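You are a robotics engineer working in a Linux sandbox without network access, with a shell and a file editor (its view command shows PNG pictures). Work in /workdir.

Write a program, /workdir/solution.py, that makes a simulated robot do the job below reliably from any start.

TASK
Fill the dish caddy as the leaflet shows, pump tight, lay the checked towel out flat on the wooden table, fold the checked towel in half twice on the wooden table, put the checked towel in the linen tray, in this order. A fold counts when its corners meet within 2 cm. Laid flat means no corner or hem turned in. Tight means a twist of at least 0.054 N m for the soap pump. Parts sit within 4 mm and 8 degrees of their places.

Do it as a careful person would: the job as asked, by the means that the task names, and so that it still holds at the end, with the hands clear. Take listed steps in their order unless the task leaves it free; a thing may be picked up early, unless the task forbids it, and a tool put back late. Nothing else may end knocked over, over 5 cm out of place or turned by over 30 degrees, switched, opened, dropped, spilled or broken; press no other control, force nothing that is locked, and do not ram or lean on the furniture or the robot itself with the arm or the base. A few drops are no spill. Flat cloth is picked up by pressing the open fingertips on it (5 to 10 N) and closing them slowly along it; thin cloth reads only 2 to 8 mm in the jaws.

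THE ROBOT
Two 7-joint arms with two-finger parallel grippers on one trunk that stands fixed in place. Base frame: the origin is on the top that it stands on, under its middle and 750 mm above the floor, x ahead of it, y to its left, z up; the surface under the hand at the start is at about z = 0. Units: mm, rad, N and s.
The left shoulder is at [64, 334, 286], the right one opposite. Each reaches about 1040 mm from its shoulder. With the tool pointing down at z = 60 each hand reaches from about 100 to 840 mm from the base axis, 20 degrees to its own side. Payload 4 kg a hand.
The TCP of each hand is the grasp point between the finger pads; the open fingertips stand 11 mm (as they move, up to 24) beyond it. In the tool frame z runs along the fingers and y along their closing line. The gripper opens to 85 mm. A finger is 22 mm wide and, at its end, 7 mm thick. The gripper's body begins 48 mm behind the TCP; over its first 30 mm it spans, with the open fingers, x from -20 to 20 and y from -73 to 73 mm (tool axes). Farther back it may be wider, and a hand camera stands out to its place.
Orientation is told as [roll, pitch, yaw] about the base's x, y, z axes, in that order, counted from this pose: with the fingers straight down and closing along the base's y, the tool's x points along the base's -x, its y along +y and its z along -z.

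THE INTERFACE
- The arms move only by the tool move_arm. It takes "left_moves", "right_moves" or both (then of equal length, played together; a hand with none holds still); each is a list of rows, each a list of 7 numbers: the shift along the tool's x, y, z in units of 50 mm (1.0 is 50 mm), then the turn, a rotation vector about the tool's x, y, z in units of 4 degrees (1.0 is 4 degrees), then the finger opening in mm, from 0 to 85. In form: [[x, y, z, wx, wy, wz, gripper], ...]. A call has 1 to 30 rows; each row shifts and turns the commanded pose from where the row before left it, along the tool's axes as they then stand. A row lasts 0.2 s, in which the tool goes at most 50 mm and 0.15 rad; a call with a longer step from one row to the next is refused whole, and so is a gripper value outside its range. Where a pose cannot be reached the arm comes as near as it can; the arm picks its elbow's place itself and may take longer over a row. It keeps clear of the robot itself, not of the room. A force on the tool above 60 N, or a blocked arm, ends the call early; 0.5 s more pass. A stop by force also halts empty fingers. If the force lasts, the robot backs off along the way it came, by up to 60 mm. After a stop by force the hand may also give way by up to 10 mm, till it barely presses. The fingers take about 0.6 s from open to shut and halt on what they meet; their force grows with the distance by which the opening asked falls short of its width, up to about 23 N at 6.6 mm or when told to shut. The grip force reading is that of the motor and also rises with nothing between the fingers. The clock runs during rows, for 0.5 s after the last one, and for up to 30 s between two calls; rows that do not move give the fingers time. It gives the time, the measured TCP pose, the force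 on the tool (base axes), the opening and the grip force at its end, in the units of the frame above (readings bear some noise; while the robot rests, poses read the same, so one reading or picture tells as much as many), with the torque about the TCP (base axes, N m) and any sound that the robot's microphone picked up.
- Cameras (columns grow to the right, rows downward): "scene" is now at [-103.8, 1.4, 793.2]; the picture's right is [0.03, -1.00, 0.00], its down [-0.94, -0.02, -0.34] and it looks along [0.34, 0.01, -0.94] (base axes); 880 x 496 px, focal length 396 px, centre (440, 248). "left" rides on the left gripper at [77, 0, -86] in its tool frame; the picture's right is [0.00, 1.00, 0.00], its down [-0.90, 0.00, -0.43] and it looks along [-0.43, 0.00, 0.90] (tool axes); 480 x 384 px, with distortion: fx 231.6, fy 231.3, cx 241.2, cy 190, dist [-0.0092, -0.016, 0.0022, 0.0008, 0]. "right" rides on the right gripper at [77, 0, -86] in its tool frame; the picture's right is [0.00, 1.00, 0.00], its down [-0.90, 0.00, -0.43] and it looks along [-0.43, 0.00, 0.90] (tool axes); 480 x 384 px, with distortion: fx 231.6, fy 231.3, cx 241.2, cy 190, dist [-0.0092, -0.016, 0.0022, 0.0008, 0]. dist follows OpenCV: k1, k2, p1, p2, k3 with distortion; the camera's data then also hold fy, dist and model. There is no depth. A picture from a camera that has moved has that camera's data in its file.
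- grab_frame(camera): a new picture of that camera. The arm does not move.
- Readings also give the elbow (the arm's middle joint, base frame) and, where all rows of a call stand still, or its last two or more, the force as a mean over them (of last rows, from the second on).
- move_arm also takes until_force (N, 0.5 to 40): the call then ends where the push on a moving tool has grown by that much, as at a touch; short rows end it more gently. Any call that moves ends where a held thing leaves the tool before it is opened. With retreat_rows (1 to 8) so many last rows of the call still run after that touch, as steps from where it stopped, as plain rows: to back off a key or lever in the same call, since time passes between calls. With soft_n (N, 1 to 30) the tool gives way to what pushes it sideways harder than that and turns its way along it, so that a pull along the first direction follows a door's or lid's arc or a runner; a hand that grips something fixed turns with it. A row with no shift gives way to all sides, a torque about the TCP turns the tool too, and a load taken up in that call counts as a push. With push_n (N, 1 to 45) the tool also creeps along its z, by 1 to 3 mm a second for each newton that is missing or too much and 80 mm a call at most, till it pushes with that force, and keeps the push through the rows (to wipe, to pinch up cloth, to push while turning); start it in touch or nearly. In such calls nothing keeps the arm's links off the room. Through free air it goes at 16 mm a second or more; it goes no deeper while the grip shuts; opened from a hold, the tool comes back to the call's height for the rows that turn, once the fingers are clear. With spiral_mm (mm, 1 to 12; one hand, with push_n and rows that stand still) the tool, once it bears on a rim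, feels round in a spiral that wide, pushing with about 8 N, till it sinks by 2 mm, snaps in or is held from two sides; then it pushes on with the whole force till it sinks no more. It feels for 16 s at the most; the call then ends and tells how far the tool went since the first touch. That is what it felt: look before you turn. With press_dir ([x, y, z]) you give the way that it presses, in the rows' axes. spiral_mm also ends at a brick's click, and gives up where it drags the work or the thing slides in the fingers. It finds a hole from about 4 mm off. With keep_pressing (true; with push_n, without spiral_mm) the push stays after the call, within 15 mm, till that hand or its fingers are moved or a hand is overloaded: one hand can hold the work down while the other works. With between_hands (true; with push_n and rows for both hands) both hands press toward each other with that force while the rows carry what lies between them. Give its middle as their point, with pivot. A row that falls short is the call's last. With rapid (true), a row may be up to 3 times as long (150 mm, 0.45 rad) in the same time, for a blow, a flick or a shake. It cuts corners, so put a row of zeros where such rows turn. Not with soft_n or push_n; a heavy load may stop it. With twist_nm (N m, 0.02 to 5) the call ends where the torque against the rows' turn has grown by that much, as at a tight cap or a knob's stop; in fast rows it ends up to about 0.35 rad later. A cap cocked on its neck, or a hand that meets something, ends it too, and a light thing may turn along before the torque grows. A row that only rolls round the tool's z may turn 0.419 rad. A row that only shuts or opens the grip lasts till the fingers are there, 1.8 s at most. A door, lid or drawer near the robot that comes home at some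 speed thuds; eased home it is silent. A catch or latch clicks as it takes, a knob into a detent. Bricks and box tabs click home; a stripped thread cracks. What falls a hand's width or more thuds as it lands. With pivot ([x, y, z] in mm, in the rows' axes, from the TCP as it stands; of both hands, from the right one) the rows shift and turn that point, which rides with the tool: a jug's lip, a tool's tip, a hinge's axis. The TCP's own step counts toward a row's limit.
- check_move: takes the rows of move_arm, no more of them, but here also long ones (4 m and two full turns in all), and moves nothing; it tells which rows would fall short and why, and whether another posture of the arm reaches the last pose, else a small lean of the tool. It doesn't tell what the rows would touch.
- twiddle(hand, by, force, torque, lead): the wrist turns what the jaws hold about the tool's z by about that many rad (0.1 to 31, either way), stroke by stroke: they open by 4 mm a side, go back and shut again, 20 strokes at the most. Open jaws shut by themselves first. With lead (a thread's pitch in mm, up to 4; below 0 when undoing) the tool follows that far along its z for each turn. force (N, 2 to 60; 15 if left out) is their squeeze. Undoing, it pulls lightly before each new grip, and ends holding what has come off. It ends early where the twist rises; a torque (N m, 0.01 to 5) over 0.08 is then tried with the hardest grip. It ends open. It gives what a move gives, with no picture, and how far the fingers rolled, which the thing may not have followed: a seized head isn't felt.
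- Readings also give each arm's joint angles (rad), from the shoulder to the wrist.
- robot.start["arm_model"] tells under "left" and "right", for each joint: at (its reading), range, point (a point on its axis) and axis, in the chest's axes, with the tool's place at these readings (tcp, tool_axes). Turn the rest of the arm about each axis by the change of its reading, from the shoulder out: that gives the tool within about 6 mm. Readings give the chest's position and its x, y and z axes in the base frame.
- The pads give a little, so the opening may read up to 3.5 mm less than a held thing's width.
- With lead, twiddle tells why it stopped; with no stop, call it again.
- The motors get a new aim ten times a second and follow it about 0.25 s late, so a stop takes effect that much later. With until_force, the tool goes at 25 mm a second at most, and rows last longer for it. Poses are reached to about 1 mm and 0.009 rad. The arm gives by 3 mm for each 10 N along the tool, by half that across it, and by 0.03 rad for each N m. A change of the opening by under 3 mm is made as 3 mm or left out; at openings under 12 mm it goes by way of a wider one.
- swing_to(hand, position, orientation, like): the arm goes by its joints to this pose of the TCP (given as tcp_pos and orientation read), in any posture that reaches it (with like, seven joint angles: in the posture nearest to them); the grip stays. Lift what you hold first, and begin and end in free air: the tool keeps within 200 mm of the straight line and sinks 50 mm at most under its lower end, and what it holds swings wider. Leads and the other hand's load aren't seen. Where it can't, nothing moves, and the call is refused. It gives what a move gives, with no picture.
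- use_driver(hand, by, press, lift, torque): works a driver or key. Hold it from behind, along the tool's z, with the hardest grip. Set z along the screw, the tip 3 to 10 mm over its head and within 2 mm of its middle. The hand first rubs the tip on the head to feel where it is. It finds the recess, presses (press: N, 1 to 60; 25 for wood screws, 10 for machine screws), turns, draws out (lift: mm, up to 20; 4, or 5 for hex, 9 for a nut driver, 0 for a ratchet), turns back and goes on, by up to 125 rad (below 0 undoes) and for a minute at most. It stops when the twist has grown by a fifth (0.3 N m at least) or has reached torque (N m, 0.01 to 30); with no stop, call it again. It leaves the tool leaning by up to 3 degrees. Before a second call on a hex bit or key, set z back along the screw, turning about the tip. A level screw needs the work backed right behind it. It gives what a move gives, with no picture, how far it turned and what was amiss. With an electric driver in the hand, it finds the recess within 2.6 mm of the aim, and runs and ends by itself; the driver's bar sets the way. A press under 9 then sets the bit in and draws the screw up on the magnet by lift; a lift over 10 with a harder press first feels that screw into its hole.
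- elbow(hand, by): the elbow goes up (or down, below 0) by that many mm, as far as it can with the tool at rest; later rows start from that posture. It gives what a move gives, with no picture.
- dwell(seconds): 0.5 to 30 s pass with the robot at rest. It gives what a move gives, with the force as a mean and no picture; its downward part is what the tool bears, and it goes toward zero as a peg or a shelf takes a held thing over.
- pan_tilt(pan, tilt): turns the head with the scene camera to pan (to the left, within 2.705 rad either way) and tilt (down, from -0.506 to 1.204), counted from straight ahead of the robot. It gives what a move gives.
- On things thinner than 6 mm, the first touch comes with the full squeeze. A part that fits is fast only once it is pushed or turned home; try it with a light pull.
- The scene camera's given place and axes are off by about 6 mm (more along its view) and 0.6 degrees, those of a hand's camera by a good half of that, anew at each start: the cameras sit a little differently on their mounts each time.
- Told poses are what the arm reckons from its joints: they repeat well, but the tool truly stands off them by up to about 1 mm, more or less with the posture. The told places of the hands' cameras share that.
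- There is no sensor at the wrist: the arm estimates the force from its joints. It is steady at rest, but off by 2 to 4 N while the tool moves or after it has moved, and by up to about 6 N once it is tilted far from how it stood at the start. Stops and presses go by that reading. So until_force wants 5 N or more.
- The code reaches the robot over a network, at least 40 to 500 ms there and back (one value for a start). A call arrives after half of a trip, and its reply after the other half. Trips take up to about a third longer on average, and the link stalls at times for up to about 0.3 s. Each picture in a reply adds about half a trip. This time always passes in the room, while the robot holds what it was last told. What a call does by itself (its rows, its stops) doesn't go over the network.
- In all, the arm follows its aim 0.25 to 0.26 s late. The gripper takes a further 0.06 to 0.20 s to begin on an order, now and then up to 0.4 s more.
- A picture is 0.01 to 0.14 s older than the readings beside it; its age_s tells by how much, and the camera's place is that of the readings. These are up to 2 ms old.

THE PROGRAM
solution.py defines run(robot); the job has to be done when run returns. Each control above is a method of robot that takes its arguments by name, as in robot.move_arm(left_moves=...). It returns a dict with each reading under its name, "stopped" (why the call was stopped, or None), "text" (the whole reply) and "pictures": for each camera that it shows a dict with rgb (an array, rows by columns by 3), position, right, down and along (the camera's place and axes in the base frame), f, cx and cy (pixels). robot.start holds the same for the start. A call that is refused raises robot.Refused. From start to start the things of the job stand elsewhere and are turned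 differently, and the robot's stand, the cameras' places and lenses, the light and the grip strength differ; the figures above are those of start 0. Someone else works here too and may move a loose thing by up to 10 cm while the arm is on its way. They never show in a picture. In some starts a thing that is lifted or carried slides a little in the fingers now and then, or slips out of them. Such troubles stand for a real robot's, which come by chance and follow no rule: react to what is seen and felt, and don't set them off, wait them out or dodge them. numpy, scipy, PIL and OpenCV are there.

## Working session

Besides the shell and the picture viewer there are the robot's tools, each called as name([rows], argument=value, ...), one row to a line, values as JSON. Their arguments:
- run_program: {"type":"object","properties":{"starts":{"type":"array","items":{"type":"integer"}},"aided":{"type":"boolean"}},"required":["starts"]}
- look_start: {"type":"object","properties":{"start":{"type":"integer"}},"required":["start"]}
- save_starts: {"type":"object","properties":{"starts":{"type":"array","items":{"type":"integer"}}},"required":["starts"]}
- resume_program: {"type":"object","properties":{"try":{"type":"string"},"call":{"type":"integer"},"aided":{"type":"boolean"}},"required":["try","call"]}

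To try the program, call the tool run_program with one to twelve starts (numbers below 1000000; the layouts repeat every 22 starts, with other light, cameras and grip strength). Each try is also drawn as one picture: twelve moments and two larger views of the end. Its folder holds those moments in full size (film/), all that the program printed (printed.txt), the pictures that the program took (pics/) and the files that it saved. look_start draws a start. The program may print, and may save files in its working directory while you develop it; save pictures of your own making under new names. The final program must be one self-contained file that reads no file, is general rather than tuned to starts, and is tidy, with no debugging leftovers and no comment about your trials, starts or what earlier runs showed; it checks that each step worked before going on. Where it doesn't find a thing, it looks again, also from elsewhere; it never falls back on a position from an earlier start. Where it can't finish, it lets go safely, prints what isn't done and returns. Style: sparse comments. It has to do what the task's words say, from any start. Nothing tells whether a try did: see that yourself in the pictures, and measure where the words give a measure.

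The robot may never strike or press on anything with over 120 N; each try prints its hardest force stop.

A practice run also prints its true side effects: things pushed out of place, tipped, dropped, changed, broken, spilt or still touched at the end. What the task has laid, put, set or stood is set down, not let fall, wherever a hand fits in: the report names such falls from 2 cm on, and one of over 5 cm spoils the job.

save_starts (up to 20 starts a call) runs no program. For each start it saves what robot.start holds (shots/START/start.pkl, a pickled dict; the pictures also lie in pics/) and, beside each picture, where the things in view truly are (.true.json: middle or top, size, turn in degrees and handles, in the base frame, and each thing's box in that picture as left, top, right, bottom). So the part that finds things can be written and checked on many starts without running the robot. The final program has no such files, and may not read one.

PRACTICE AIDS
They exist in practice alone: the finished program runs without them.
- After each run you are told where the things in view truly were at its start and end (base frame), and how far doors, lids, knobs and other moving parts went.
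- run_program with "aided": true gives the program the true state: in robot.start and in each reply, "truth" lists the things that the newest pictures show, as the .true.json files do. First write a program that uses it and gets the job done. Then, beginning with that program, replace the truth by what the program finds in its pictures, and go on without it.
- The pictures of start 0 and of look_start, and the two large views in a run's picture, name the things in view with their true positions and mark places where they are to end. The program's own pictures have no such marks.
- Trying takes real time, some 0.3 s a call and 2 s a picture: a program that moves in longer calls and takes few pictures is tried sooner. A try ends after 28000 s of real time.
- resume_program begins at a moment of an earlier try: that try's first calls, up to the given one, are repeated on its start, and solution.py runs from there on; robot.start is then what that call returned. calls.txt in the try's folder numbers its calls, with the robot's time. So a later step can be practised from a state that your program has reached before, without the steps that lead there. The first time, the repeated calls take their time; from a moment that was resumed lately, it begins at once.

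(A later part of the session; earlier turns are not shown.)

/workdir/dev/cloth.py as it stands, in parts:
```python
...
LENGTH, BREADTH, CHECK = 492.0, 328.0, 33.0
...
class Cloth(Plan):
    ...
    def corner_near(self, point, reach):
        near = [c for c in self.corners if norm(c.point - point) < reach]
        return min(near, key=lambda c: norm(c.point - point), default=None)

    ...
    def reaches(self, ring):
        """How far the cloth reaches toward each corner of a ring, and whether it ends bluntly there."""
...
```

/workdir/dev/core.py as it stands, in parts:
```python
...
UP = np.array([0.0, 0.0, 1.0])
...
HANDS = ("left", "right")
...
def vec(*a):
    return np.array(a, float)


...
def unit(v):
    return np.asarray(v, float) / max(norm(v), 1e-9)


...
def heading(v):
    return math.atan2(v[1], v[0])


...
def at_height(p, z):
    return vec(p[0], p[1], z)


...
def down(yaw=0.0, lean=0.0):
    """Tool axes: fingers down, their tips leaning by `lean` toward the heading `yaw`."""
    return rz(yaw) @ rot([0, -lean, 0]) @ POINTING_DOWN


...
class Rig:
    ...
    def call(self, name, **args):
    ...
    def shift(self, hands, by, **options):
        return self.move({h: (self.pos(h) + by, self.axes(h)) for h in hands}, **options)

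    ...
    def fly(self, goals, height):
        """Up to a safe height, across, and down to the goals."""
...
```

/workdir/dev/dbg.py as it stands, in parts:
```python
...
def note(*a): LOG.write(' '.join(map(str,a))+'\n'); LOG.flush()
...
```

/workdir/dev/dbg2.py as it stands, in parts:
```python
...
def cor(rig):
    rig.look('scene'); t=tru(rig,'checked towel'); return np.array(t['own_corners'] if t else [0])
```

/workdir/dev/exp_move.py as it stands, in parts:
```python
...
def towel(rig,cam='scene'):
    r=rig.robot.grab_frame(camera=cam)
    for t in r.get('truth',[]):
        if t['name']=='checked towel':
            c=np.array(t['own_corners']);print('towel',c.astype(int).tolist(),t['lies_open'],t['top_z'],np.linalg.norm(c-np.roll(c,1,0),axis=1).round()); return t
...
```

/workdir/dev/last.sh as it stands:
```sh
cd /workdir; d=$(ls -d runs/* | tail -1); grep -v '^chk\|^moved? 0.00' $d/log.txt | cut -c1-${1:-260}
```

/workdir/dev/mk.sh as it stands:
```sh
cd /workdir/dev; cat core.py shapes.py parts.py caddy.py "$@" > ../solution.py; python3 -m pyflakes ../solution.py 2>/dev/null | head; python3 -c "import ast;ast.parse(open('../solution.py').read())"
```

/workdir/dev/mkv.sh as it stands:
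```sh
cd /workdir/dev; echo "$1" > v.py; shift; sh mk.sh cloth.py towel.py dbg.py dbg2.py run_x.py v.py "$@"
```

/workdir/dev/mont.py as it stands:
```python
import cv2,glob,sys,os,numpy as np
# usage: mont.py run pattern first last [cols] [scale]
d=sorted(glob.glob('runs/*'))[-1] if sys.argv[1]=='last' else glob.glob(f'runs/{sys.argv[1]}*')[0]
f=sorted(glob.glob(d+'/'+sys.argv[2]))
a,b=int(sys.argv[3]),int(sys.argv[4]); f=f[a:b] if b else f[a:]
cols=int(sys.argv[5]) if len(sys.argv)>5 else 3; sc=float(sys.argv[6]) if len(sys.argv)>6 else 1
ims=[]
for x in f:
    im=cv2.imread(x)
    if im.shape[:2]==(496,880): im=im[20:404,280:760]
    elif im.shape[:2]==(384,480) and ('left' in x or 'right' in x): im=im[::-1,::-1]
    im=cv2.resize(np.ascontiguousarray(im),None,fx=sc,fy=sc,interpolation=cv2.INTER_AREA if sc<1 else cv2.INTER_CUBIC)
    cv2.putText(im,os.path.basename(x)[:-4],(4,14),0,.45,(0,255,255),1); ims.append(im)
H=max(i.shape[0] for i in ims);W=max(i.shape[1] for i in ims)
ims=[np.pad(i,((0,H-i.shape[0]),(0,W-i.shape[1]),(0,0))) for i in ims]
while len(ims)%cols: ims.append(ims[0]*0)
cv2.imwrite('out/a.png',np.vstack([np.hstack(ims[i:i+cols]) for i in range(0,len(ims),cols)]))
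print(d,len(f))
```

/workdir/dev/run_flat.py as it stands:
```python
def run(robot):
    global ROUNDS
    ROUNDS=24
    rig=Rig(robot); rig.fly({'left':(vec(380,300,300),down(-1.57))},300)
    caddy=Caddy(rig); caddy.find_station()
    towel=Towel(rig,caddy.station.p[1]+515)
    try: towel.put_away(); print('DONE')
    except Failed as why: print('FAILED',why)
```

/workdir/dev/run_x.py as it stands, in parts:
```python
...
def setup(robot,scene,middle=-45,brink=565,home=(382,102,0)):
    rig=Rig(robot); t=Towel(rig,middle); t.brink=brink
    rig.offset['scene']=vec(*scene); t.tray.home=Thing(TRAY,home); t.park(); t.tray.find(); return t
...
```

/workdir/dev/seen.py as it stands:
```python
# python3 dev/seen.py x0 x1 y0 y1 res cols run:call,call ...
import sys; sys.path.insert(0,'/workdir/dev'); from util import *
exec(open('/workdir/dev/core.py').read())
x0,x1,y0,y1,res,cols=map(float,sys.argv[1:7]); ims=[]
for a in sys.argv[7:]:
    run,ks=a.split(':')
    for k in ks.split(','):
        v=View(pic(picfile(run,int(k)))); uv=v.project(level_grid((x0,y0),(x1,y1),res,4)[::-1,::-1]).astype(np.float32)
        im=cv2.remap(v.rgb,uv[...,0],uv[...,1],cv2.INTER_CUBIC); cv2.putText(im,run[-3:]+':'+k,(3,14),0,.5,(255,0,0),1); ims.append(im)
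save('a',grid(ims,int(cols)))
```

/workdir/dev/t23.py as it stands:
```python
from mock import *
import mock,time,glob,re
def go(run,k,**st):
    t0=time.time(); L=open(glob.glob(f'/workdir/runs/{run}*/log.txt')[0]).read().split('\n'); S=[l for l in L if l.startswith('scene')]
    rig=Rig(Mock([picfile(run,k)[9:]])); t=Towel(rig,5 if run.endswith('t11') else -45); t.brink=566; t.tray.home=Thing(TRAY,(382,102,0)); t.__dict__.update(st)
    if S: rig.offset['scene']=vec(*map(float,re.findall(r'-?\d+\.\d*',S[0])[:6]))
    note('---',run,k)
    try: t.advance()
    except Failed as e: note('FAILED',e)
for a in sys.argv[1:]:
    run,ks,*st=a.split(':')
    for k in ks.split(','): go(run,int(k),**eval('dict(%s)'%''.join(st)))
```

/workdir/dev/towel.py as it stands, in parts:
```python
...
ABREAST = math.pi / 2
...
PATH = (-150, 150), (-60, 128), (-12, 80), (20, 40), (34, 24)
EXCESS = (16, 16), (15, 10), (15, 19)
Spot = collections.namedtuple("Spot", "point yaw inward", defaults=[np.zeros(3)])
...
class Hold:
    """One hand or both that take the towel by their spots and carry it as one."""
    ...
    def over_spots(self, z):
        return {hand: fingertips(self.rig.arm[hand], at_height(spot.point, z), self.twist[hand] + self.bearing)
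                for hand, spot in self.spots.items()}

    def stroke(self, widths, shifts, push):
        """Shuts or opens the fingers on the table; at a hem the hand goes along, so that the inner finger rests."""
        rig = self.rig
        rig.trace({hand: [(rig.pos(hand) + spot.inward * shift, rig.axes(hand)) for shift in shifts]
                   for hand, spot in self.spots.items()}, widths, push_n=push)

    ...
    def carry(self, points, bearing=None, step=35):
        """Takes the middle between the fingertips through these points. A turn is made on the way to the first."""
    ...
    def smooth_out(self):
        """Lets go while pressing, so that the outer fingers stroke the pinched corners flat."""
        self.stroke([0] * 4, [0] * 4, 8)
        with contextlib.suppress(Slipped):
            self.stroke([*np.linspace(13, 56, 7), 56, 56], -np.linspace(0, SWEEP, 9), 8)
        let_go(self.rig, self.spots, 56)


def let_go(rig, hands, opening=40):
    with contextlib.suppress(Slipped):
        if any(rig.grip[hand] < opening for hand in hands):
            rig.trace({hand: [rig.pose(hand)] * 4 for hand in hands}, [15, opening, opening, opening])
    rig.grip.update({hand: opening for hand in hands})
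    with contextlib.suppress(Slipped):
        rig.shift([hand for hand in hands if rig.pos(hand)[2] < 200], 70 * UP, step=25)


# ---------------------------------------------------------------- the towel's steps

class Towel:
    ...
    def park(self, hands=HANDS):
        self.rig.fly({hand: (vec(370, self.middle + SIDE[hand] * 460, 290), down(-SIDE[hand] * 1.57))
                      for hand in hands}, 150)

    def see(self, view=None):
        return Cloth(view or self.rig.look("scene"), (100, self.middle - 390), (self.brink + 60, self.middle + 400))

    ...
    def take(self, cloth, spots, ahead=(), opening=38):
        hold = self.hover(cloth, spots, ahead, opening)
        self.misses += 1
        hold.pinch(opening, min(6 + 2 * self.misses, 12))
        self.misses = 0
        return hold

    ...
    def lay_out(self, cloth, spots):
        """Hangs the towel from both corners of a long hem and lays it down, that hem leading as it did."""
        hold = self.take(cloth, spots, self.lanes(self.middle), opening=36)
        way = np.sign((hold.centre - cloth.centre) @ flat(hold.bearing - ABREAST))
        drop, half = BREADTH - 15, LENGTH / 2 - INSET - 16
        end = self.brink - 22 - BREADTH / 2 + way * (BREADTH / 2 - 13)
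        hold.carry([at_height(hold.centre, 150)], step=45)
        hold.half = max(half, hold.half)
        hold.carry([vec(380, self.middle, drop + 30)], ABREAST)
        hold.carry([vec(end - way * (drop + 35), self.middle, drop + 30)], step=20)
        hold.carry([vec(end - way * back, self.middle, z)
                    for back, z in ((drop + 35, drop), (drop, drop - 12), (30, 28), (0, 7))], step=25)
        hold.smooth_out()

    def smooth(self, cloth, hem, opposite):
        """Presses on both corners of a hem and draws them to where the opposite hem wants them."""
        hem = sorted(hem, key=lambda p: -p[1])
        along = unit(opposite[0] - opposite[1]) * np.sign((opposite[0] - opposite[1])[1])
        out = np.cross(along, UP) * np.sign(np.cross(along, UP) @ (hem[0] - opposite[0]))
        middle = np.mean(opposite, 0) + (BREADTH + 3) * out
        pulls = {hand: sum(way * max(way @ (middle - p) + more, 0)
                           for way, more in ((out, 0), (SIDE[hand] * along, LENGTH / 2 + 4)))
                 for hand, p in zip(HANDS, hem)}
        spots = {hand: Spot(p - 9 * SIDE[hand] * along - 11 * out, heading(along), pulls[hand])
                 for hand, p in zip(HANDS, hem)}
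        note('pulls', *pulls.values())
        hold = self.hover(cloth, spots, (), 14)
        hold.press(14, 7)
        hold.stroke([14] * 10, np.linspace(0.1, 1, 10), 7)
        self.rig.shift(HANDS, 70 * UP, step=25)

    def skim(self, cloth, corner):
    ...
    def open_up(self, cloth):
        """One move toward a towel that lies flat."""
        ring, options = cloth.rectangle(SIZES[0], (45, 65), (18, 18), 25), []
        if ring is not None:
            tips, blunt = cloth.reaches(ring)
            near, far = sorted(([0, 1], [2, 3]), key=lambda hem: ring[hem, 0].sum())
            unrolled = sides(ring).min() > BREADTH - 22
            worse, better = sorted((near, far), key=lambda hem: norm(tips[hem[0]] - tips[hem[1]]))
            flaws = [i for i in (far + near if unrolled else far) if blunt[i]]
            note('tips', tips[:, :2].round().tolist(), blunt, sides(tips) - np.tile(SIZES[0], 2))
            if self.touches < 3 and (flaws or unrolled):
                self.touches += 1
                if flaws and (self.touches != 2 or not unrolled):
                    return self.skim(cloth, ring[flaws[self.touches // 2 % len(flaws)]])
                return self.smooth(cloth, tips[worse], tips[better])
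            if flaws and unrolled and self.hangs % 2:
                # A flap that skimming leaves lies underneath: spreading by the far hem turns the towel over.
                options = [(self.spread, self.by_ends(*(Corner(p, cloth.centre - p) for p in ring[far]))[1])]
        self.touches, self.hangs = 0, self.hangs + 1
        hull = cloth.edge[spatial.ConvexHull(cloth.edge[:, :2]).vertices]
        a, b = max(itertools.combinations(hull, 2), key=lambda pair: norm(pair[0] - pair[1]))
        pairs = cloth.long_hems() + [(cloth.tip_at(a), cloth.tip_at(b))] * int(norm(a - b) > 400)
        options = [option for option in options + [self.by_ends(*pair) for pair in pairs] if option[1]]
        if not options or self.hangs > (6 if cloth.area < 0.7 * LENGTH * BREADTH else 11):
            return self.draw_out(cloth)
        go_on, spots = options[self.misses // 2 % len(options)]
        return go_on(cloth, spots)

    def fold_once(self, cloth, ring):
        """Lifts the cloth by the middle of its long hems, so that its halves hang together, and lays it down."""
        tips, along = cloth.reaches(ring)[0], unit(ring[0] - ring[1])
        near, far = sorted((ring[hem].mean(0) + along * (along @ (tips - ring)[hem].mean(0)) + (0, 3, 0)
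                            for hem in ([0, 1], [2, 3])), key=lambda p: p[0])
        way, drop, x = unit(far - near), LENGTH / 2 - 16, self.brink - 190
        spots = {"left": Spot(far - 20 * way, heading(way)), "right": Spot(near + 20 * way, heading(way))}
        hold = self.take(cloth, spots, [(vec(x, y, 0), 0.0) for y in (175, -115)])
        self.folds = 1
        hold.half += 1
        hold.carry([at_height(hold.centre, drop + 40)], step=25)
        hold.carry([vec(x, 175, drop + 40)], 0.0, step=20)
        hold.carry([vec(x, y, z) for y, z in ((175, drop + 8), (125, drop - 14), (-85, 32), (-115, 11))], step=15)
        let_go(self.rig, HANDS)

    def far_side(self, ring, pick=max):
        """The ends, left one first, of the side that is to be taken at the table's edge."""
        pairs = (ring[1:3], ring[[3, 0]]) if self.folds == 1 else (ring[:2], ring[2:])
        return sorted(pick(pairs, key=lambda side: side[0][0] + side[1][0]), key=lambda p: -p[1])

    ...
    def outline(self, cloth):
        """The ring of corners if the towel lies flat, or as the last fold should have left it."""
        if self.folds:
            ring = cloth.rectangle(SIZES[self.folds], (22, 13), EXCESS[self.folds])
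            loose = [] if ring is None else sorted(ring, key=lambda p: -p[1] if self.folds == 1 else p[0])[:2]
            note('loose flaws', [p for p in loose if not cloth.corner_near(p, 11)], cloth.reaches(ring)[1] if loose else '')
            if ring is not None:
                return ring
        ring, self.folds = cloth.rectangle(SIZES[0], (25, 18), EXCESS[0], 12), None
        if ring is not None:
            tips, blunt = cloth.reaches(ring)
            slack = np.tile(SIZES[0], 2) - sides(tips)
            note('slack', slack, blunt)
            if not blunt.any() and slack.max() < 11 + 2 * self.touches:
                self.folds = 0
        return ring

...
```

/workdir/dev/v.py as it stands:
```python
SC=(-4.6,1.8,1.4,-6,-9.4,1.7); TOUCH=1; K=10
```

```bash
cd /workdir; sh dev/last.sh | grep -v "^rect\|^in tray\|^flanks"
```

```text
see #4 t442 a0.97 [[216, -275], [549, -286], [241, 215]] TRUE [[238, 212, 4], [545, 171, 2], [539, -291, 3], [213, -279, 1]] 0.95 17.0
slack [-1.3  0.3 28.1 22.2] [False False False  True]
tips [[240.0, 214.0], [214.0, -278.0], [542.0, -288.0], [544.0, 176.0]] [False False False  True] [  1.3  -0.3 -28.1 -22.2]
>> smooth #4
pulls [27.3 23.9  0. ] [  2.8 -11.5   0. ]
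see #16 t462 a0.99 [[218, -259], [546, -296], [577, 192], [262, 230]] TRUE [[259, 226, 3], [578, 191, 5], [542, -299, 2], [216, -263, 1]] 0.98 16.0
slack [-0.9 -1.2 -0.3  7.8] [False False False False]
>> fold_once #16
pinch #24 l[539. -44.] y174 w1.9/25.1 r[252. -15.] y-6 w1.9/22.0
see #33 t510 a0.52 [[215, -120], [549, -116], [572, 111], [206, 105]] TRUE [[204, 107, 4], [525, 117, 7], [571, 110, 1], [266, 97, 1]] 0.52 22.0 GAPS [63, 47]
loose flaws [] 
>> spread #33
pinch #40 l[551.  83.] y174 w2.4/24.9 r[226.  78.] y189 w2.7/24.7
stretched 336
see #45 t540 a0.40 [[515, -205], [521, 103]] TRUE [[317, -251, 9], [299, 63, 5], [320, 117, 6], [338, -212, 10]] 0.45 37.0 GAPS [44, 58]
see #51 t551 a0.48 [[514, -235]] TRUE [[290, -251, 1], [290, 61, 2], [300, 115, 1], [338, -213, 1]] 0.48 25.0 GAPS [61, 55]
>> spread #51
pinch #58 l[323.  93.] y132 w3.2/7.8 r[ 498. -212.] y129 w2.7/18.8
stretched 387
see #63 t582 a0.28 [[515, -194]] TRUE [[515, -199, 2], [387, 96, 1], [317, 152, 21], [490, -111, 27]] 0.32 40.0
see #69 t593 a0.32 [[508, -201]] TRUE [[509, -206, 2], [386, 91, 1], [314, 147, 1], [488, -118, 28]] 0.34 29.0
>> spread #69
pinch #76 l[320. 109.] y-81 w3.5/23.0 r[ 347. -238.] y86 w2.4/24.5
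stretched 380
see #81 t623 a0.40 [[567, -220], [490, 84]] TRUE [[568, -224, 2], [488, 83, 1], [317, 158, 38], [448, -131, 24]] 0.45 40.0
see #83 t624 a0.41 [[542, -220], [463, 84]] TRUE [[542, -224, 2], [462, 83, 1], [288, 156, 36], [423, -131, 24]] 0.45 38.0
see #89 t633 a0.45 [[538, -220], [471, 88]] TRUE [[539, -225, 2], [469, 88, 1], [298, 161, 16], [424, -125, 24]] 0.47 25.0
>> spread #89
pinch #96 l[307. 134.] y-71 w1.9/24.7 r[ 516. -202.] y134 w2.4/24.7
stretched 550
see #101 t667 a0.48 [[567, -199], [565, 51]] TRUE [[331, -360, 43], [566, -202, 1], [330, 228, 23], [555, 48, 22]] 0.51 43.0
see #103 t668 a0.49 [[544, -198], [539, 51]] TRUE [[307, -363, 37], [542, -202, 1], [304, 227, 24], [531, 49, 22]] 0.51 37.0
see #109 t676 a0.50 [[544, -199], [538, 51]] TRUE [[283, -366, 4], [542, -202, 1], [311, 225, 1], [530, 48, 22]] 0.53 24.0
>> spread #109
pinch #116 l[321. 197.] y-64 w11.9/21.1 r[ 508. -194.] y117 w1.6/24.8
stretched 443
see #121 t708 a0.72 [[580, 160]] TRUE [[606, -312, 14], [355, -276, 4], [332, 183, 34], [611, 142, -40]] 0.81 38.0
see #123 t710 a0.78 [[598, 159]] TRUE [[564, -330, 10], [320, -275, 6], [290, 183, 33], [592, 154, 14]] 0.91 35.0
see #125 t712 a0.85 [[522, -327], [557, 154]] TRUE [[516, -333, 10], [274, -275, 3], [250, 183, 33], [550, 151, 19]] 0.9 35.0
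see #127 t714 a0.84 [[500, -327], [537, 161]] TRUE [[493, -334, 10], [254, -276, 3], [229, 182, 34], [530, 149, 20]] 0.9 35.0
see #135 t725 a0.97 [[494, -334], [535, 150], [204, 183]] TRUE [[489, -338, 7], [244, -253, 4], [201, 180, 13], [528, 147, 20]] 0.95 20.0
slack [15.7 52.8  2.1 -5.4] [False  True False False]
tips [[206.0, 184.0], [223.0, -292.0], [495.0, -334.0], [538.0, 154.0]] [False  True False False] [-15.7 -52.8  -2.1   5.4]
>> skim #135
  #137 t732 swing_to {'hand': 'left'} l[389.5 -88.9 330.7] F[0.2 1.  0.8] w14.0/0.0 
see #150 t758 a0.98 [[176, -306], [494, -333], [535, 150], [204, 182]] TRUE [[489, -338, 9], [176, -300, 15], [201, 180, 13], [528, 147, 20]] 0.97 20.0
slack [ 6.1  9.3  2.3 -5.4] [False False False False]
>> fold_once #150
pinch #158 l[499. -85.] y174 w2.4/21.0 r[212. -57.] y-6 w1.9/24.2
see #167 t804 a0.50 [[216, -113], [548, -122], [199, 103]] TRUE [[550, 112, 7], [259, 100, 1], [195, 105, 5], [530, 107, 28]] 0.51 28.0 GAPS [29, 64]
loose flaws [] 
>> spread #167
pinch #174 l[223.  88.] y143 w2.4/22.4 r[ 529. -104.] y144 w3.2/24.8
stretched 398
see #179 t834 a0.47 [] TRUE [[519, -302, 6], [575, -172, -81], [331, 160, 17], [467, -123, 19]] 0.52 35.0
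see #181 t836 a0.48 [] TRUE [[478, -303, 7], [565, -174, -34], [288, 158, 16], [428, -123, 19]] 0.56 33.0
see #183 t837 a0.38 [] TRUE [[439, -304, 7], [576, -175, -20], [249, 157, 16], [389, -124, 19]] 0.57 37.0
see #190 t850 a0.59 [[554, -174]] TRUE [[394, -306, 8], [555, -179, 1], [181, 136, 3], [351, -126, 19]] 0.6 29.0
```

```bash
cd /workdir; ls runs/095_start7/film; python3 dev/seen.py 130 630 -360 300 1.6 3 095_start7:221,238,355,372,209,340
```

```text
00_0s.png
01_51s.png
02_146s.png
03_253s.png
04_442s.png
05_551s.png
06_625s.png
07_668s.png
08_714s.png
09_768s.png
10_837s.png
11_850s.png
```

View /workdir/out/a.png

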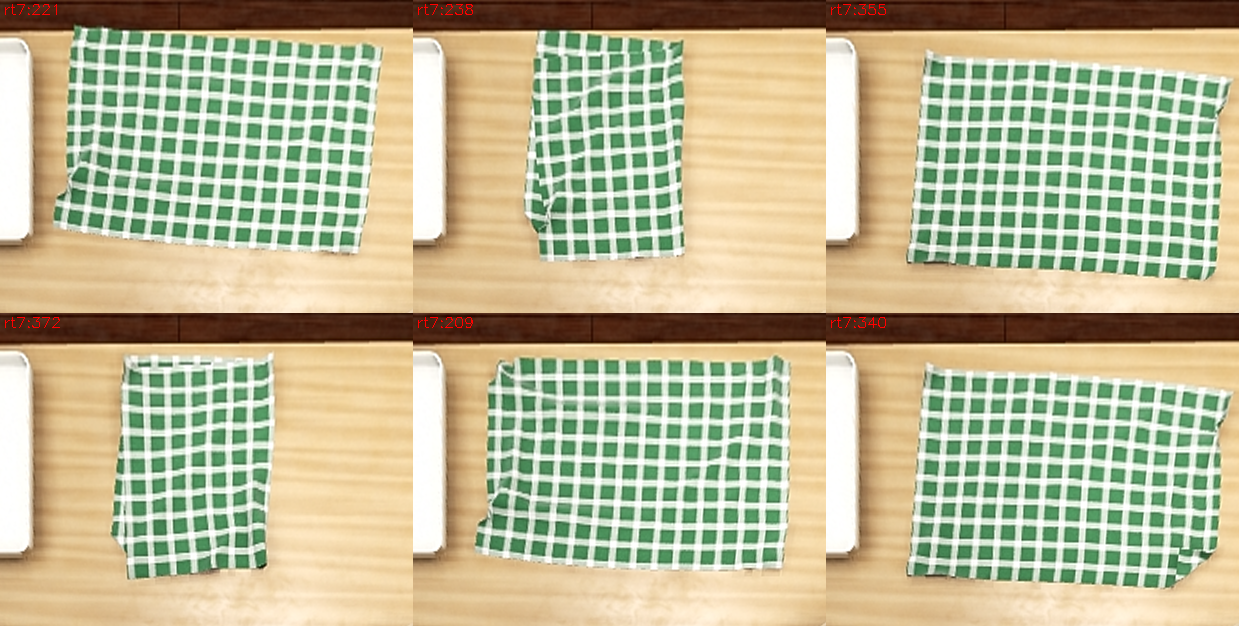

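```bash
cd /workdir; cat > dev/e16.py <<'E'
def run(robot):
    t=setup(robot,SC); rig=t.rig; c=t.see(); ring=t.outline(c)
    f=Hold.carry
    def g(s,points,*a,**k):
        for p in points:
            if p[2]>200 and s.centre[2]<100:
                for z in (100,180): f(s,[at_height(p,z)],*a,**k); note('   at',z,cor(s.rig).astype(int).tolist())
            f(s,[p],*a,**k); note('   at',p,cor(s.rig).astype(int).tolist())
    Hold.carry=g
    t.fold_once(c,ring)
    t.park(); t.see()
E
sh dev/mkv.sh "SC=(-4.6,1.8,1.4,-6,-9.4,1.7)" e16.py; sed -n 353,357p runs/095_start7/calls.txt
```

```text
353 757.2 s move_arm
354 758.3 s move_arm
355 758.5 s grab_frame
356 765.6 s move_arm
357 766.9 s move_arm
```

resume_program(try="095_start7", call=355, aided=true)

```text
start 7: the program ran to its end; ended at 817 s after 34 calls; force stops 0; side effects: towel tray was pushed out of place; picture: runs/096_start7/film.png
truly, at the start (base frame, mm): drip cup middle [481.0, -604.0, 23.0], turned 128.0 degrees; palm brush middle [471.0, -479.0, 41.0], turned 126.0 degrees; dish sponge middle [387.0, -635.0, 34.0], turned 90.0 degrees; soap flask middle [395.0, -549.0, 57.0], turned 123.0 degrees; soap pump middle [361.0, -460.0, 28.0], turned 107.0 degrees; checked towel middle [275.0, -228.0, 19.0], its own corners [[319.0, -322.0, 1.0], [369.0, -229.0, 22.0], [141.0, -181.0, 1.0], [156.0, -148.0, 20.0]], 22% lying open; wooden table top [165.0, -230.0, 0.0], turned -90.0 degrees; towel tray top [317.0, 117.0, 4.0], turned 115.0 degrees; caddy board middle [365.0, -560.0, 35.0], turned 90.0 degrees; dish caddy middle [260.0, -560.0, 22.0], turned 90.0 degrees; linen tray middle [317.0, 117.0, 14.0], turned 115.0 degrees
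truly, at the end (base frame, mm): drip cup middle [481.0, -604.0, 23.0], turned 128.0 degrees; palm brush middle [471.0, -479.0, 41.0], turned 126.0 degrees; dish sponge middle [387.0, -635.0, 34.0], turned 90.0 degrees; soap flask middle [395.0, -549.0, 57.0], turned 123.0 degrees; soap pump middle [361.0, -460.0, 28.0], turned 107.0 degrees; checked towel middle [375.0, -8.0, 3.0], its own corners [[541.0, 104.0, 4.0], [248.0, 84.0, 3.0], [199.0, 112.0, 7.0], [532.0, 103.0, 21.0]], 50% lying open; wooden table top [165.0, -230.0, 0.0], turned -90.0 degrees; towel tray top [385.0, 371.0, 4.0], turned 90.0 degrees; linen tray middle [385.0, 371.0, 14.0], turned 90.0 degrees; caddy board middle [365.0, -560.0, 35.0], turned 90.0 degrees; dish caddy middle [260.0, -560.0, 22.0], turned 90.0 degrees; caddy leaflet middle [0.0, -622.0, 133.0], turned 79.0 degrees
```

```bash
cd /workdir; sh dev/last.sh | grep -v "^rect\|^in tray\|^flanks"; python3 dev/mont.py last 'pics/*scene.png' 3 0 4 0.66
```

```text
see #3 t760 a0.98 [[176, -305], [494, -333], [535, 150], [204, 182]] TRUE [[489, -338, 9], [176, -300, 15], [201, 180, 13], [528, 147, 20]] 0.97 20.0
slack [ 6.1  9.3  2.3 -5.4] [False False False False]
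>> fold_once #3
   at [357.1 -71.8  28. ] [[496, -315, 10], [180, -288, 14], [200, 168, 10], [528, 130, 20]]
pinch #12 l[499. -85.] y174 w2.4/25.3 r[212. -57.] y-6 w1.9/18.5
   at 100 [[499, -270, 8], [187, -244, 15], [200, 126, 10], [523, 85, 20]]
   at 180 [[500, -193, 7], [191, -160, 14], [182, 37, 5], [511, 7, 18]]
   at [357.1 -71.8 270. ] [[514, -90, 36], [212, -92, 51], [174, -46, 53], [502, -58, 47]]
   at [375. 175. 270.] [[534, 176, 37], [241, 144, 49], [192, 197, 52], [521, 202, 46]]
   at [375. 175. 238.] [[533, 174, 3], [237, 143, 18], [190, 192, 21], [519, 202, 13]]
   at [375. 125. 216.] [[532, 170, 1], [234, 140, 5], [192, 172, 6], [517, 188, 20]]
   at [375. -85.  32.] [[538, 128, 4], [246, 106, 3], [197, 134, 7], [530, 128, 19]]
   at [ 375. -115.   11.] [[541, 104, 4], [248, 84, 3], [199, 112, 7], [532, 103, 20]]
see #34 t817 a0.50 [[215, -123], [546, -124], [542, 105], [203, 112]] TRUE [[541, 104, 4], [248, 84, 3], [199, 112, 7], [532, 103, 21]] 0.5 21.0 GAPS [19, 57]
runs/096_start7 11
```

View /workdir/out/a.png

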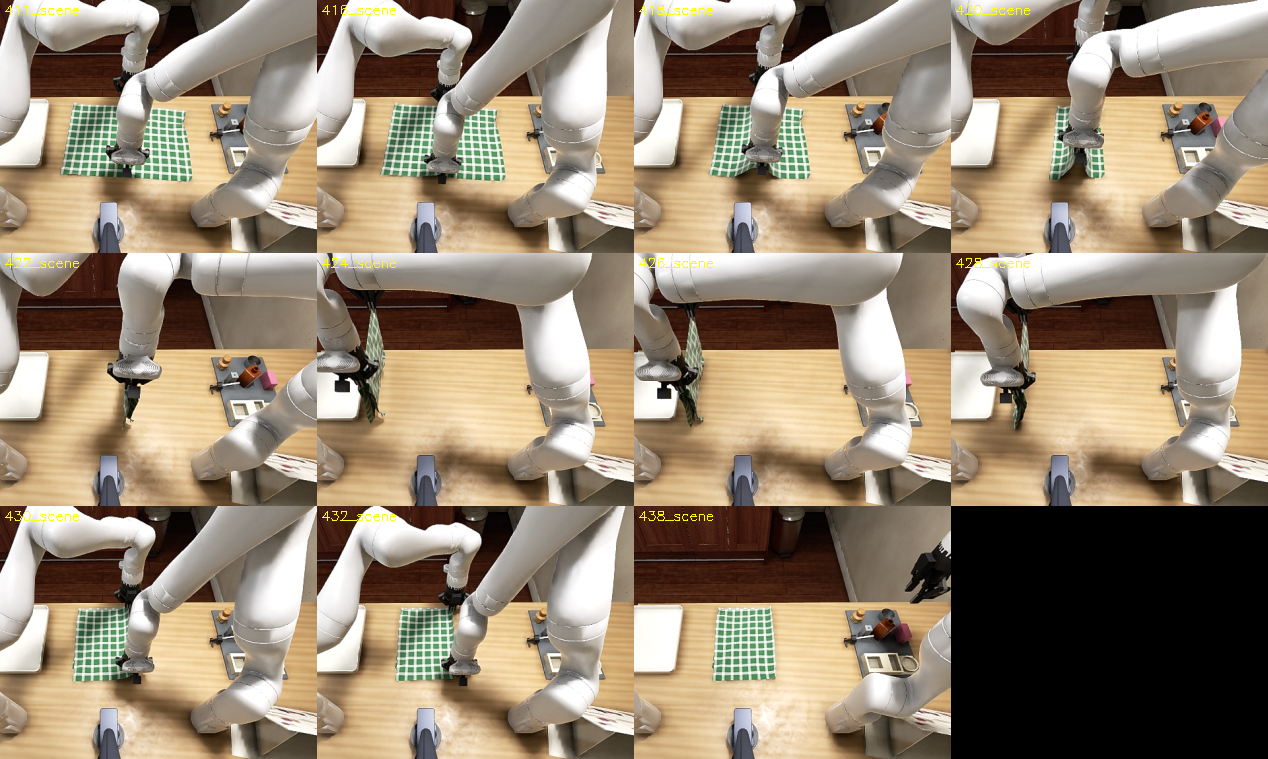

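```bash
cd /workdir; cat > dev/e16.py <<'E'
def run(robot):
    t=setup(robot,SC); rig=t.rig; cloth=t.see(); ring=t.outline(cloth); self=t
    tips, along = cloth.reaches(ring)[0], unit(ring[0] - ring[1])
    near, far = sorted((ring[hem].mean(0) + along * (along @ (tips - ring)[hem].mean(0)) + (0, -2, 0)
                        for hem in ([0, 1], [2, 3])), key=lambda p: p[0])
    way, drop, x = unit(far - near), LENGTH / 2 - 16, self.brink - 190
    spots = {"left": Spot(far - 20 * way, heading(way)), "right": Spot(near + 20 * way, heading(way))}
    hold = self.take(cloth, spots, [(vec(615,-230,0), ABREAST),(vec(x,-30,0),0.0),(vec(x,150,0),0.0)])
    hold.half += 1
    def go(p,b=None,step=20):
        hold.carry([vec(*p)],None if b is None else math.radians(b),step=step); note('   at',p,b,cor(rig).astype(int).tolist())
    go(at_height(hold.centre, drop + 40),step=25)
    go((520,-200,270),90); go((635,-225,270)); go((635,-225,175)); go((490,-225,180)); 
    go((405,-195,195),60); go((360,-120,200),30); go((360,-40,200),0); go((365,10,175)); go((372,115,32),step=15); go((375,140,11),step=15)
    let_go(rig,HANDS)
    t.park(); t.see()
E
sh dev/mkv.sh "SC=(-4.6,1.8,1.4,-6,-9.4,1.7)" e16.py
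```

```text
(no output)
```

resume_program(try="095_start7", call=355, aided=true)

```text
start 7: the program ran to its end; ended at 813 s after 37 calls; force stops 0; side effects: towel tray was pushed out of place; picture: runs/097_start7/film.png
truly, at the start (base frame, mm): drip cup middle [481.0, -604.0, 23.0], turned 128.0 degrees; palm brush middle [471.0, -479.0, 41.0], turned 126.0 degrees; dish sponge middle [387.0, -635.0, 34.0], turned 90.0 degrees; soap flask middle [395.0, -549.0, 57.0], turned 123.0 degrees; soap pump middle [361.0, -460.0, 28.0], turned 107.0 degrees; checked towel middle [275.0, -228.0, 19.0], its own corners [[319.0, -322.0, 1.0], [369.0, -229.0, 22.0], [141.0, -181.0, 1.0], [156.0, -148.0, 20.0]], 22% lying open; wooden table top [165.0, -230.0, 0.0], turned -90.0 degrees; towel tray top [317.0, 117.0, 4.0], turned 115.0 degrees; caddy board middle [365.0, -560.0, 35.0], turned 90.0 degrees; dish caddy middle [260.0, -560.0, 22.0], turned 90.0 degrees; linen tray middle [317.0, 117.0, 14.0], turned 115.0 degrees
truly, at the end (base frame, mm): drip cup middle [481.0, -604.0, 23.0], turned 128.0 degrees; palm brush middle [471.0, -479.0, 41.0], turned 126.0 degrees; dish sponge middle [387.0, -635.0, 34.0], turned 90.0 degrees; soap flask middle [395.0, -549.0, 57.0], turned 123.0 degrees; soap pump middle [361.0, -460.0, 28.0], turned 107.0 degrees; checked towel middle [372.0, 31.0, 2.0], its own corners [[531.0, -91.0, 11.0], [215.0, -81.0, 18.0], [199.0, -88.0, 1.0], [533.0, -85.0, 1.0]], 50% lying open; wooden table top [165.0, -230.0, 0.0], turned -90.0 degrees; towel tray top [385.0, 371.0, 4.0], turned 90.0 degrees; caddy board middle [365.0, -560.0, 35.0], turned 90.0 degrees; linen tray middle [385.0, 371.0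, 14.0], turned 90.0 degrees; dish caddy middle [260.0, -560.0, 22.0], turned 90.0 degrees; caddy leaflet middle [0.0, -622.0, 133.0], turned 79.0 degrees
```

```bash
cd /workdir; sh dev/last.sh | grep -v "^rect\|^in tray\|^flanks"; python3 dev/mont.py last 'pics/*scene.png' 3 0 4 0.66
```

```text
see #3 t760 a0.98 [[176, -305], [494, -333], [535, 150], [204, 182]] TRUE [[489, -338, 9], [176, -300, 15], [201, 180, 13], [528, 147, 20]] 0.97 20.0
slack [ 6.1  9.3  2.3 -5.4] [False False False False]
pinch #10 l[499. -90.] y174 w2.4/24.9 r[212. -62.] y174 w2.4/25.2
   at [356.8 -77.  270. ] None [[512, -116, 36], [211, -93, 52], [188, -37, 38], [513, -68, 47]]
   at (520, -200, 270) 90 [[549, -42, 36], [550, -346, 51], [501, -373, 37], [503, -46, 45]]
   at (635, -225, 270) None [[640, -67, 38], [676, -370, 55], [632, -393, 39], [611, -73, 54]]
   at (635, -225, 175) None [[633, -69, -59], [664, -371, -43], [613, -396, -57], [606, -74, -45]]
   at (490, -225, 180) None [[595, -66, -28], [603, -379, -13], [576, -397, -32], [576, -66, -30]]
   at (405, -195, 195) 60 [[556, -96, 4], [399, -370, 18], [396, -386, 1], [550, -91, 1]]
   at (360, -120, 200) 30 [[535, -108, 2], [260, -260, 19], [247, -271, 1], [532, -100, 1]]
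   at (360, -40, 200) 0 [[521, -115, 2], [206, -113, 18], [190, -117, 1], [522, -107, 1]]
   at (365, 10, 175) None [[522, -99, 10], [209, -91, 19], [192, -99, 1], [524, -92, 2]]
   at (372, 115, 32) None [[523, -100, 10], [210, -83, 19], [193, -90, 1], [524, -93, 1]]
   at (375, 140, 11) None [[531, -91, 11], [215, -81, 18], [199, -88, 1], [533, -85, 1]]
see #37 t813 a0.51 [[203, -83], [541, -78], [542, 156], [209, 158]] TRUE [[531, -91, 11], [215, -81, 18], [199, -88, 1], [533, -85, 1]] 0.5 19.0 GAPS [12, 24]
runs/097_start7 13
```

View /workdir/out/a.png

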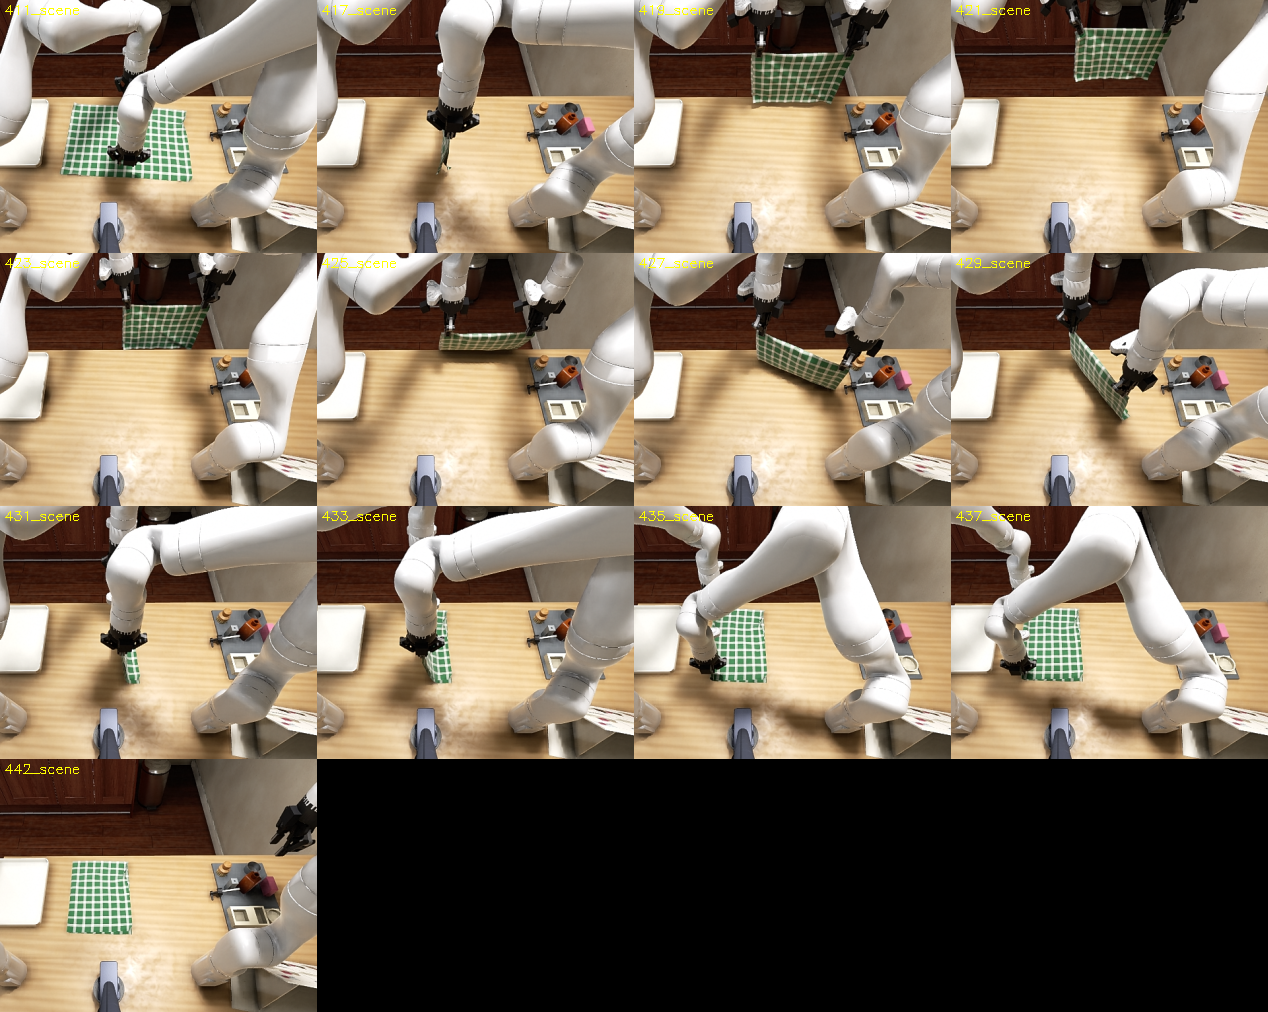

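```bash
cd /workdir; cat > dev/e17.py <<'E'
def run(robot):
    t=setup(robot,SC); rig=t.rig; cloth=t.see(); self=t
    def st(tag): note(tag,cor(rig).astype(int).tolist())
    def press(spots,push,secs,slide=0):
        hold=Hold(rig,spots); rig.grip.update({h:14 for h in spots}); rig.fly(hold.over_spots(60),90)
        hold.press(14,push)
        for i in range(secs//5): hold.stroke([14]*25,[0]*25,push)
        if slide: hold.stroke([14]*10,-np.linspace(0.1,1,10)*slide,push)
        st('  down'); rig.shift(spots,60*UP,step=25)
    A=vec(176,-300,0); a=unit([1,1,0]); B=vec(528,147,0); b=unit([-1,-1,0])
    def both(d): return {'right':Spot(A+d*a,heading(a),a),'left':Spot(B+d*b,heading(b),b)}
    press(both(14),8,0); st('tip 8N')
    press(both(14),8,20); st('tip 8N 20s')
    press(both(42),20,0); st('crease 20N')
    press(both(30),20,10); st('crease 20N 10s')
    rig.call('dwell',seconds=30); st('dwell')
    t.park(); cloth=t.see(); ring=t.outline(cloth)
    tips, along = cloth.reaches(ring)[0], unit(ring[0] - ring[1])
    near, far = sorted((ring[hem].mean(0) + along * (along @ (tips - ring)[hem].mean(0)) + (0, -2, 0)
                        for hem in ([0, 1], [2, 3])), key=lambda p: p[0])
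    way, drop, x = unit(far - near), LENGTH / 2 - 16, self.brink - 190
    spots = {"left": Spot(far - 20 * way, heading(way)), "right": Spot(near + 20 * way, heading(way))}
    hold = self.take(cloth, spots, [(vec(615,-230,0), ABREAST),(vec(x,-30,0),0.0),(vec(x,150,0),0.0)])
    hold.carry([at_height(hold.centre, drop + 40)],step=25); st('hang')
E
sh dev/mkv.sh "SC=(-4.6,1.8,1.4,-6,-9.4,1.7)" e17.py
```

```text
(no output)
```

resume_program(try="095_start7", call=355, aided=true)

```text
start 7: the program crashed; ended at 829 s after 39 calls; force stops 0; side effects: towel tray was pushed out of place; picture: runs/098_start7/film.png
truly, at the start (base frame, mm): drip cup middle [481.0, -604.0, 23.0], turned 128.0 degrees; palm brush middle [471.0, -479.0, 41.0], turned 126.0 degrees; dish sponge middle [387.0, -635.0, 34.0], turned 90.0 degrees; soap flask middle [395.0, -549.0, 57.0], turned 123.0 degrees; soap pump middle [361.0, -460.0, 28.0], turned 107.0 degrees; checked towel middle [275.0, -228.0, 19.0], its own corners [[319.0, -322.0, 1.0], [369.0, -229.0, 22.0], [141.0, -181.0, 1.0], [156.0, -148.0, 20.0]], 22% lying open; wooden table top [165.0, -230.0, 0.0], turned -90.0 degrees; towel tray top [317.0, 117.0, 4.0], turned 115.0 degrees; caddy board middle [365.0, -560.0, 35.0], turned 90.0 degrees; dish caddy middle [260.0, -560.0, 22.0], turned 90.0 degrees; linen tray middle [317.0, 117.0, 14.0], turned 115.0 degrees
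truly, at the end (base frame, mm): palm brush middle [471.0, -479.0, 41.0], turned 126.0 degrees; soap pump middle [361.0, -460.0, 28.0], turned 107.0 degrees; checked towel middle [352.0, -78.0, 2.0], its own corners [[489.0, -338.0, 8.0], [177.0, -303.0, 15.0], [201.0, 180.0, 13.0], [528.0, 148.0, 17.0]], 97% lying open; wooden table top [165.0, -230.0, 0.0], turned -90.0 degrees; towel tray top [385.0, 371.0, 4.0], turned 90.0 degrees; dish caddy middle [260.0, -560.0, 22.0], turned 90.0 degrees; linen tray middle [385.0, 371.0, 14.0], turned 90.0 degrees; caddy board middle [365.0, -560.0, 35.0], turned 90.0 degrees; caddy leaflet middle [0.0, -622.0, 133.0], turned 79.0 degrees
Traceback (most recent call last):
  File "solution.py", line 2115, in run
    press(both(30),20,10); st('crease 20N 10s')
    ~~~~~^^^^^^^^^^^^^^^^
  File "solution.py", line 2109, in press
    st('  down'); rig.shift(spots,60*UP,step=25)
                  ~~~~~~~~~^^^^^^^^^^^^^^^^^^^^^
  File "solution.py", line 335, in shift
    return self.move({h: (self.pos(h) + by, self.axes(h)) for h in hands}, **options)
           ~~~~~~~~~^^^^^^^^^^^^^^^^^^^^^^^^^^^^^^^^^^^^^^^^^^^^^^^^^^^^^^^^^^^^^^^^^
  File "solution.py", line 2051, in move
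    try: return _move(s,goals,*a,**k)
                ~~~~~^^^^^^^^^^^^^^^^
  File "solution.py", line 323, in move
    stopped = self.trace({h: blend(self.pose(h), goal, fractions, routes[h][1])[0]
  File "solution.py", line 295, in trace
    stopped = self.call("move_arm", **{h + "_moves": r[i:i + 30] for h, r in rows.items()}, **options)
  File "solution.py", line 1977, in g
    r=f(self,*a,**k)
  File "solution.py", line 272, in call
    raise Slipped(stopped)
<run_path>.Slipped: stopped in row 3 (right hand): the held thing left the tool; the commanded pose is now the measured one
```

```bash
cd /workdir; sh dev/last.sh | grep -v "^rect\|^in tray\|^flanks"
```

```text
see #3 t760 a0.98 [[176, -305], [494, -333], [535, 150], [204, 182]] TRUE [[489, -338, 9], [176, -300, 15], [201, 180, 13], [528, 147, 20]] 0.97 20.0
  down [[489, -338, 9], [176, -300, 14], [201, 180, 13], [531, 152, 1]]
tip 8N [[489, -338, 9], [176, -300, 15], [201, 180, 13], [528, 148, 17]]
  down [[489, -338, 9], [176, -300, 14], [201, 180, 13], [532, 152, 1]]
tip 8N 20s [[489, -338, 9], [176, -300, 14], [201, 180, 13], [528, 148, 17]]
  down [[489, -338, 9], [176, -300, 14], [201, 180, 13], [527, 145, 21]]
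crease 20N [[489, -338, 9], [176, -300, 15], [201, 180, 13], [527, 148, 18]]
  down [[489, -338, 8], [176, -302, 15], [201, 180, 13], [530, 150, 12]]
```

```bash
cd /workdir; python3 - <<'E'
t=open('dev/towel.py').read()
def rep(a,b,n=1):
    global t
    assert t.count(a)>=1,a
    t=t.replace(a,b) if n==0 else t.replace(a,b,n)
old=t[t.index("    def fold_once(self"):t.index("    def far_side(self")]
rep(old,'''    def fold_once(self, cloth, ring):
        """Lifts the cloth by the middle of its long hems, so that its halves hang together, and lays it down.

        The ends are drawn in over the table's edge first: a curled corner would else land turned under.
        """
        tips, along = cloth.reaches(ring)[0], unit(ring[0] - ring[1])
        near, far = sorted((ring[hem].mean(0) + along * (along @ (tips - ring)[hem].mean(0)) + (0, SHIFT, 0)
                            for hem in ([0, 1], [2, 3])), key=lambda p: p[0])
        way, origin = unit(far - near), vec(self.brink, self.middle, 0)
        spots = {"left": Spot(far - 20 * way, heading(way)), "right": Spot(near + 20 * way, heading(way))}
        hold = self.take(cloth, spots, [(origin + place, math.radians(bearing)) for *place, bearing in FIRST_FOLD])
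        self.folds = 1
        hold.half += 1
        hold.carry([at_height(hold.centre, 270)], step=25)
        for bearing, stops in itertools.groupby(FIRST_FOLD, key=lambda stop: stop[3]):
            hold.carry([origin + stop[:3] for stop in stops], math.radians(bearing), step=18)
        let_go(self.rig, HANDS)

''')
rep("EXCESS = (16","""SHIFT = 0
FIRST_FOLD = [(-45, -155, 270, 90), (70, -180, 270, 90), (70, -180, 175, 90), (-80, -180, 180, 90), (-160, -150, 195, 60),
              (-200, -75, 200, 30), (-200, 5, 200, 0), (-200, 55, 175, 0), (-200, 160, 32, 0), (-200, 185, 11, 0)]
EXCESS = (16""")
old=t[t.index("        hold.carry([vec(end - way * (drop + 35)"):t.index("        hold.smooth_out()")]
rep(old,'''        if way > 0:
            path = (-drop - 35, drop + 30), (-drop - 35, drop), (-drop, drop - 12), (-30, 28), (0, 7)
        else:
            path = (drop + 80, drop + 30), (drop + 80, 120), (170, 105), (30, 28), (0, 7)
        hold.carry([vec(end + x, self.middle, z) for x, z in path], step=22)
''')
rep("if flaws and unrolled and self.hangs % 2:","if any(blunt[near]) and unrolled and self.hangs % 2:")
rep("        self.rig.shift(HANDS, 70 * UP, step=25)\n","        lift_off(self.rig, HANDS)\n",0)
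rep("        rig.shift(HANDS, 70 * UP, step=25)\n","        lift_off(rig, HANDS)\n",0)
rep('''    rig.grip.update({hand: opening for hand in hands})
    with contextlib.suppress(Slipped):
        rig.shift(''','''    rig.grip.update({hand: opening for hand in hands})
    lift_off(rig, hands)


def lift_off(rig, hands):
    with contextlib.suppress(Slipped):
        rig.shift(''')
rep('''key=lambda p: -p[1] if self.folds == 1 else p[0])[:2]''','''key=lambda p: p[1] if self.folds == 1 else p[0])[:2]''')
rep('''            if ring is not None:
                return ring
        ring, self.folds''','''            if ring is not None and all(cloth.corner_near(p, 13) for p in loose):
                return ring
        ring, self.folds''')
rep("if not cloth.corner_near(p, 11)], cloth","if not cloth.corner_near(p, 13)], cloth")
open('dev/towel.py','w').write(t)
E
sed -i 's/ROUNDS=24/ROUNDS=30/' dev/run_flat.py
sh dev/mk.sh cloth.py towel.py dbg.py dbg2.py run_flat.py; cd dev; python3 t23.py 089_start7:339,291,308 089_start5:118 085_start11:96; grep -v "^chk\|^moved\|^rect\|^see" ../out/log.txt | cut -c1-200
```

```text
--- 089_start7 339
slack [ 2.3 -4.  10.   8. ] [False False False False]
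>> fold_once #3
pinch #10 l[527. -40.] y179 w2.3/0.3 r[235. -37.] y179 w2.3/0.0
--- 089_start7 291
tips [[267.0, 219.0], [228.0, -259.0], [563.0, -265.0], [572.0, 197.0]] [False False False False] [-12.8   7.3 -29.5 -22.5]
>> lay_out #21
pinch #28 l[274. 190.] y167 w2.3/0.3 r[ 242. -234.] y181 w2.3/0.0
--- 089_start7 308
>> lay_out #38
pinch #46 l[492. 166.] y22 w2.3/0.3 r[ 539. -264.] y183 w2.3/0.0
--- 089_start5 118
>> lay_out #56
pinch #63 l[493. 192.] y189 w2.3/0.3 r[ 518. -253.] y180 w2.3/0.0
--- 085_start11 96
>> lay_out #73
pinch #80 l[478. 253.] y184 w2.3/0.3 r[ 517. -177.] y172 w2.3/0.0
```

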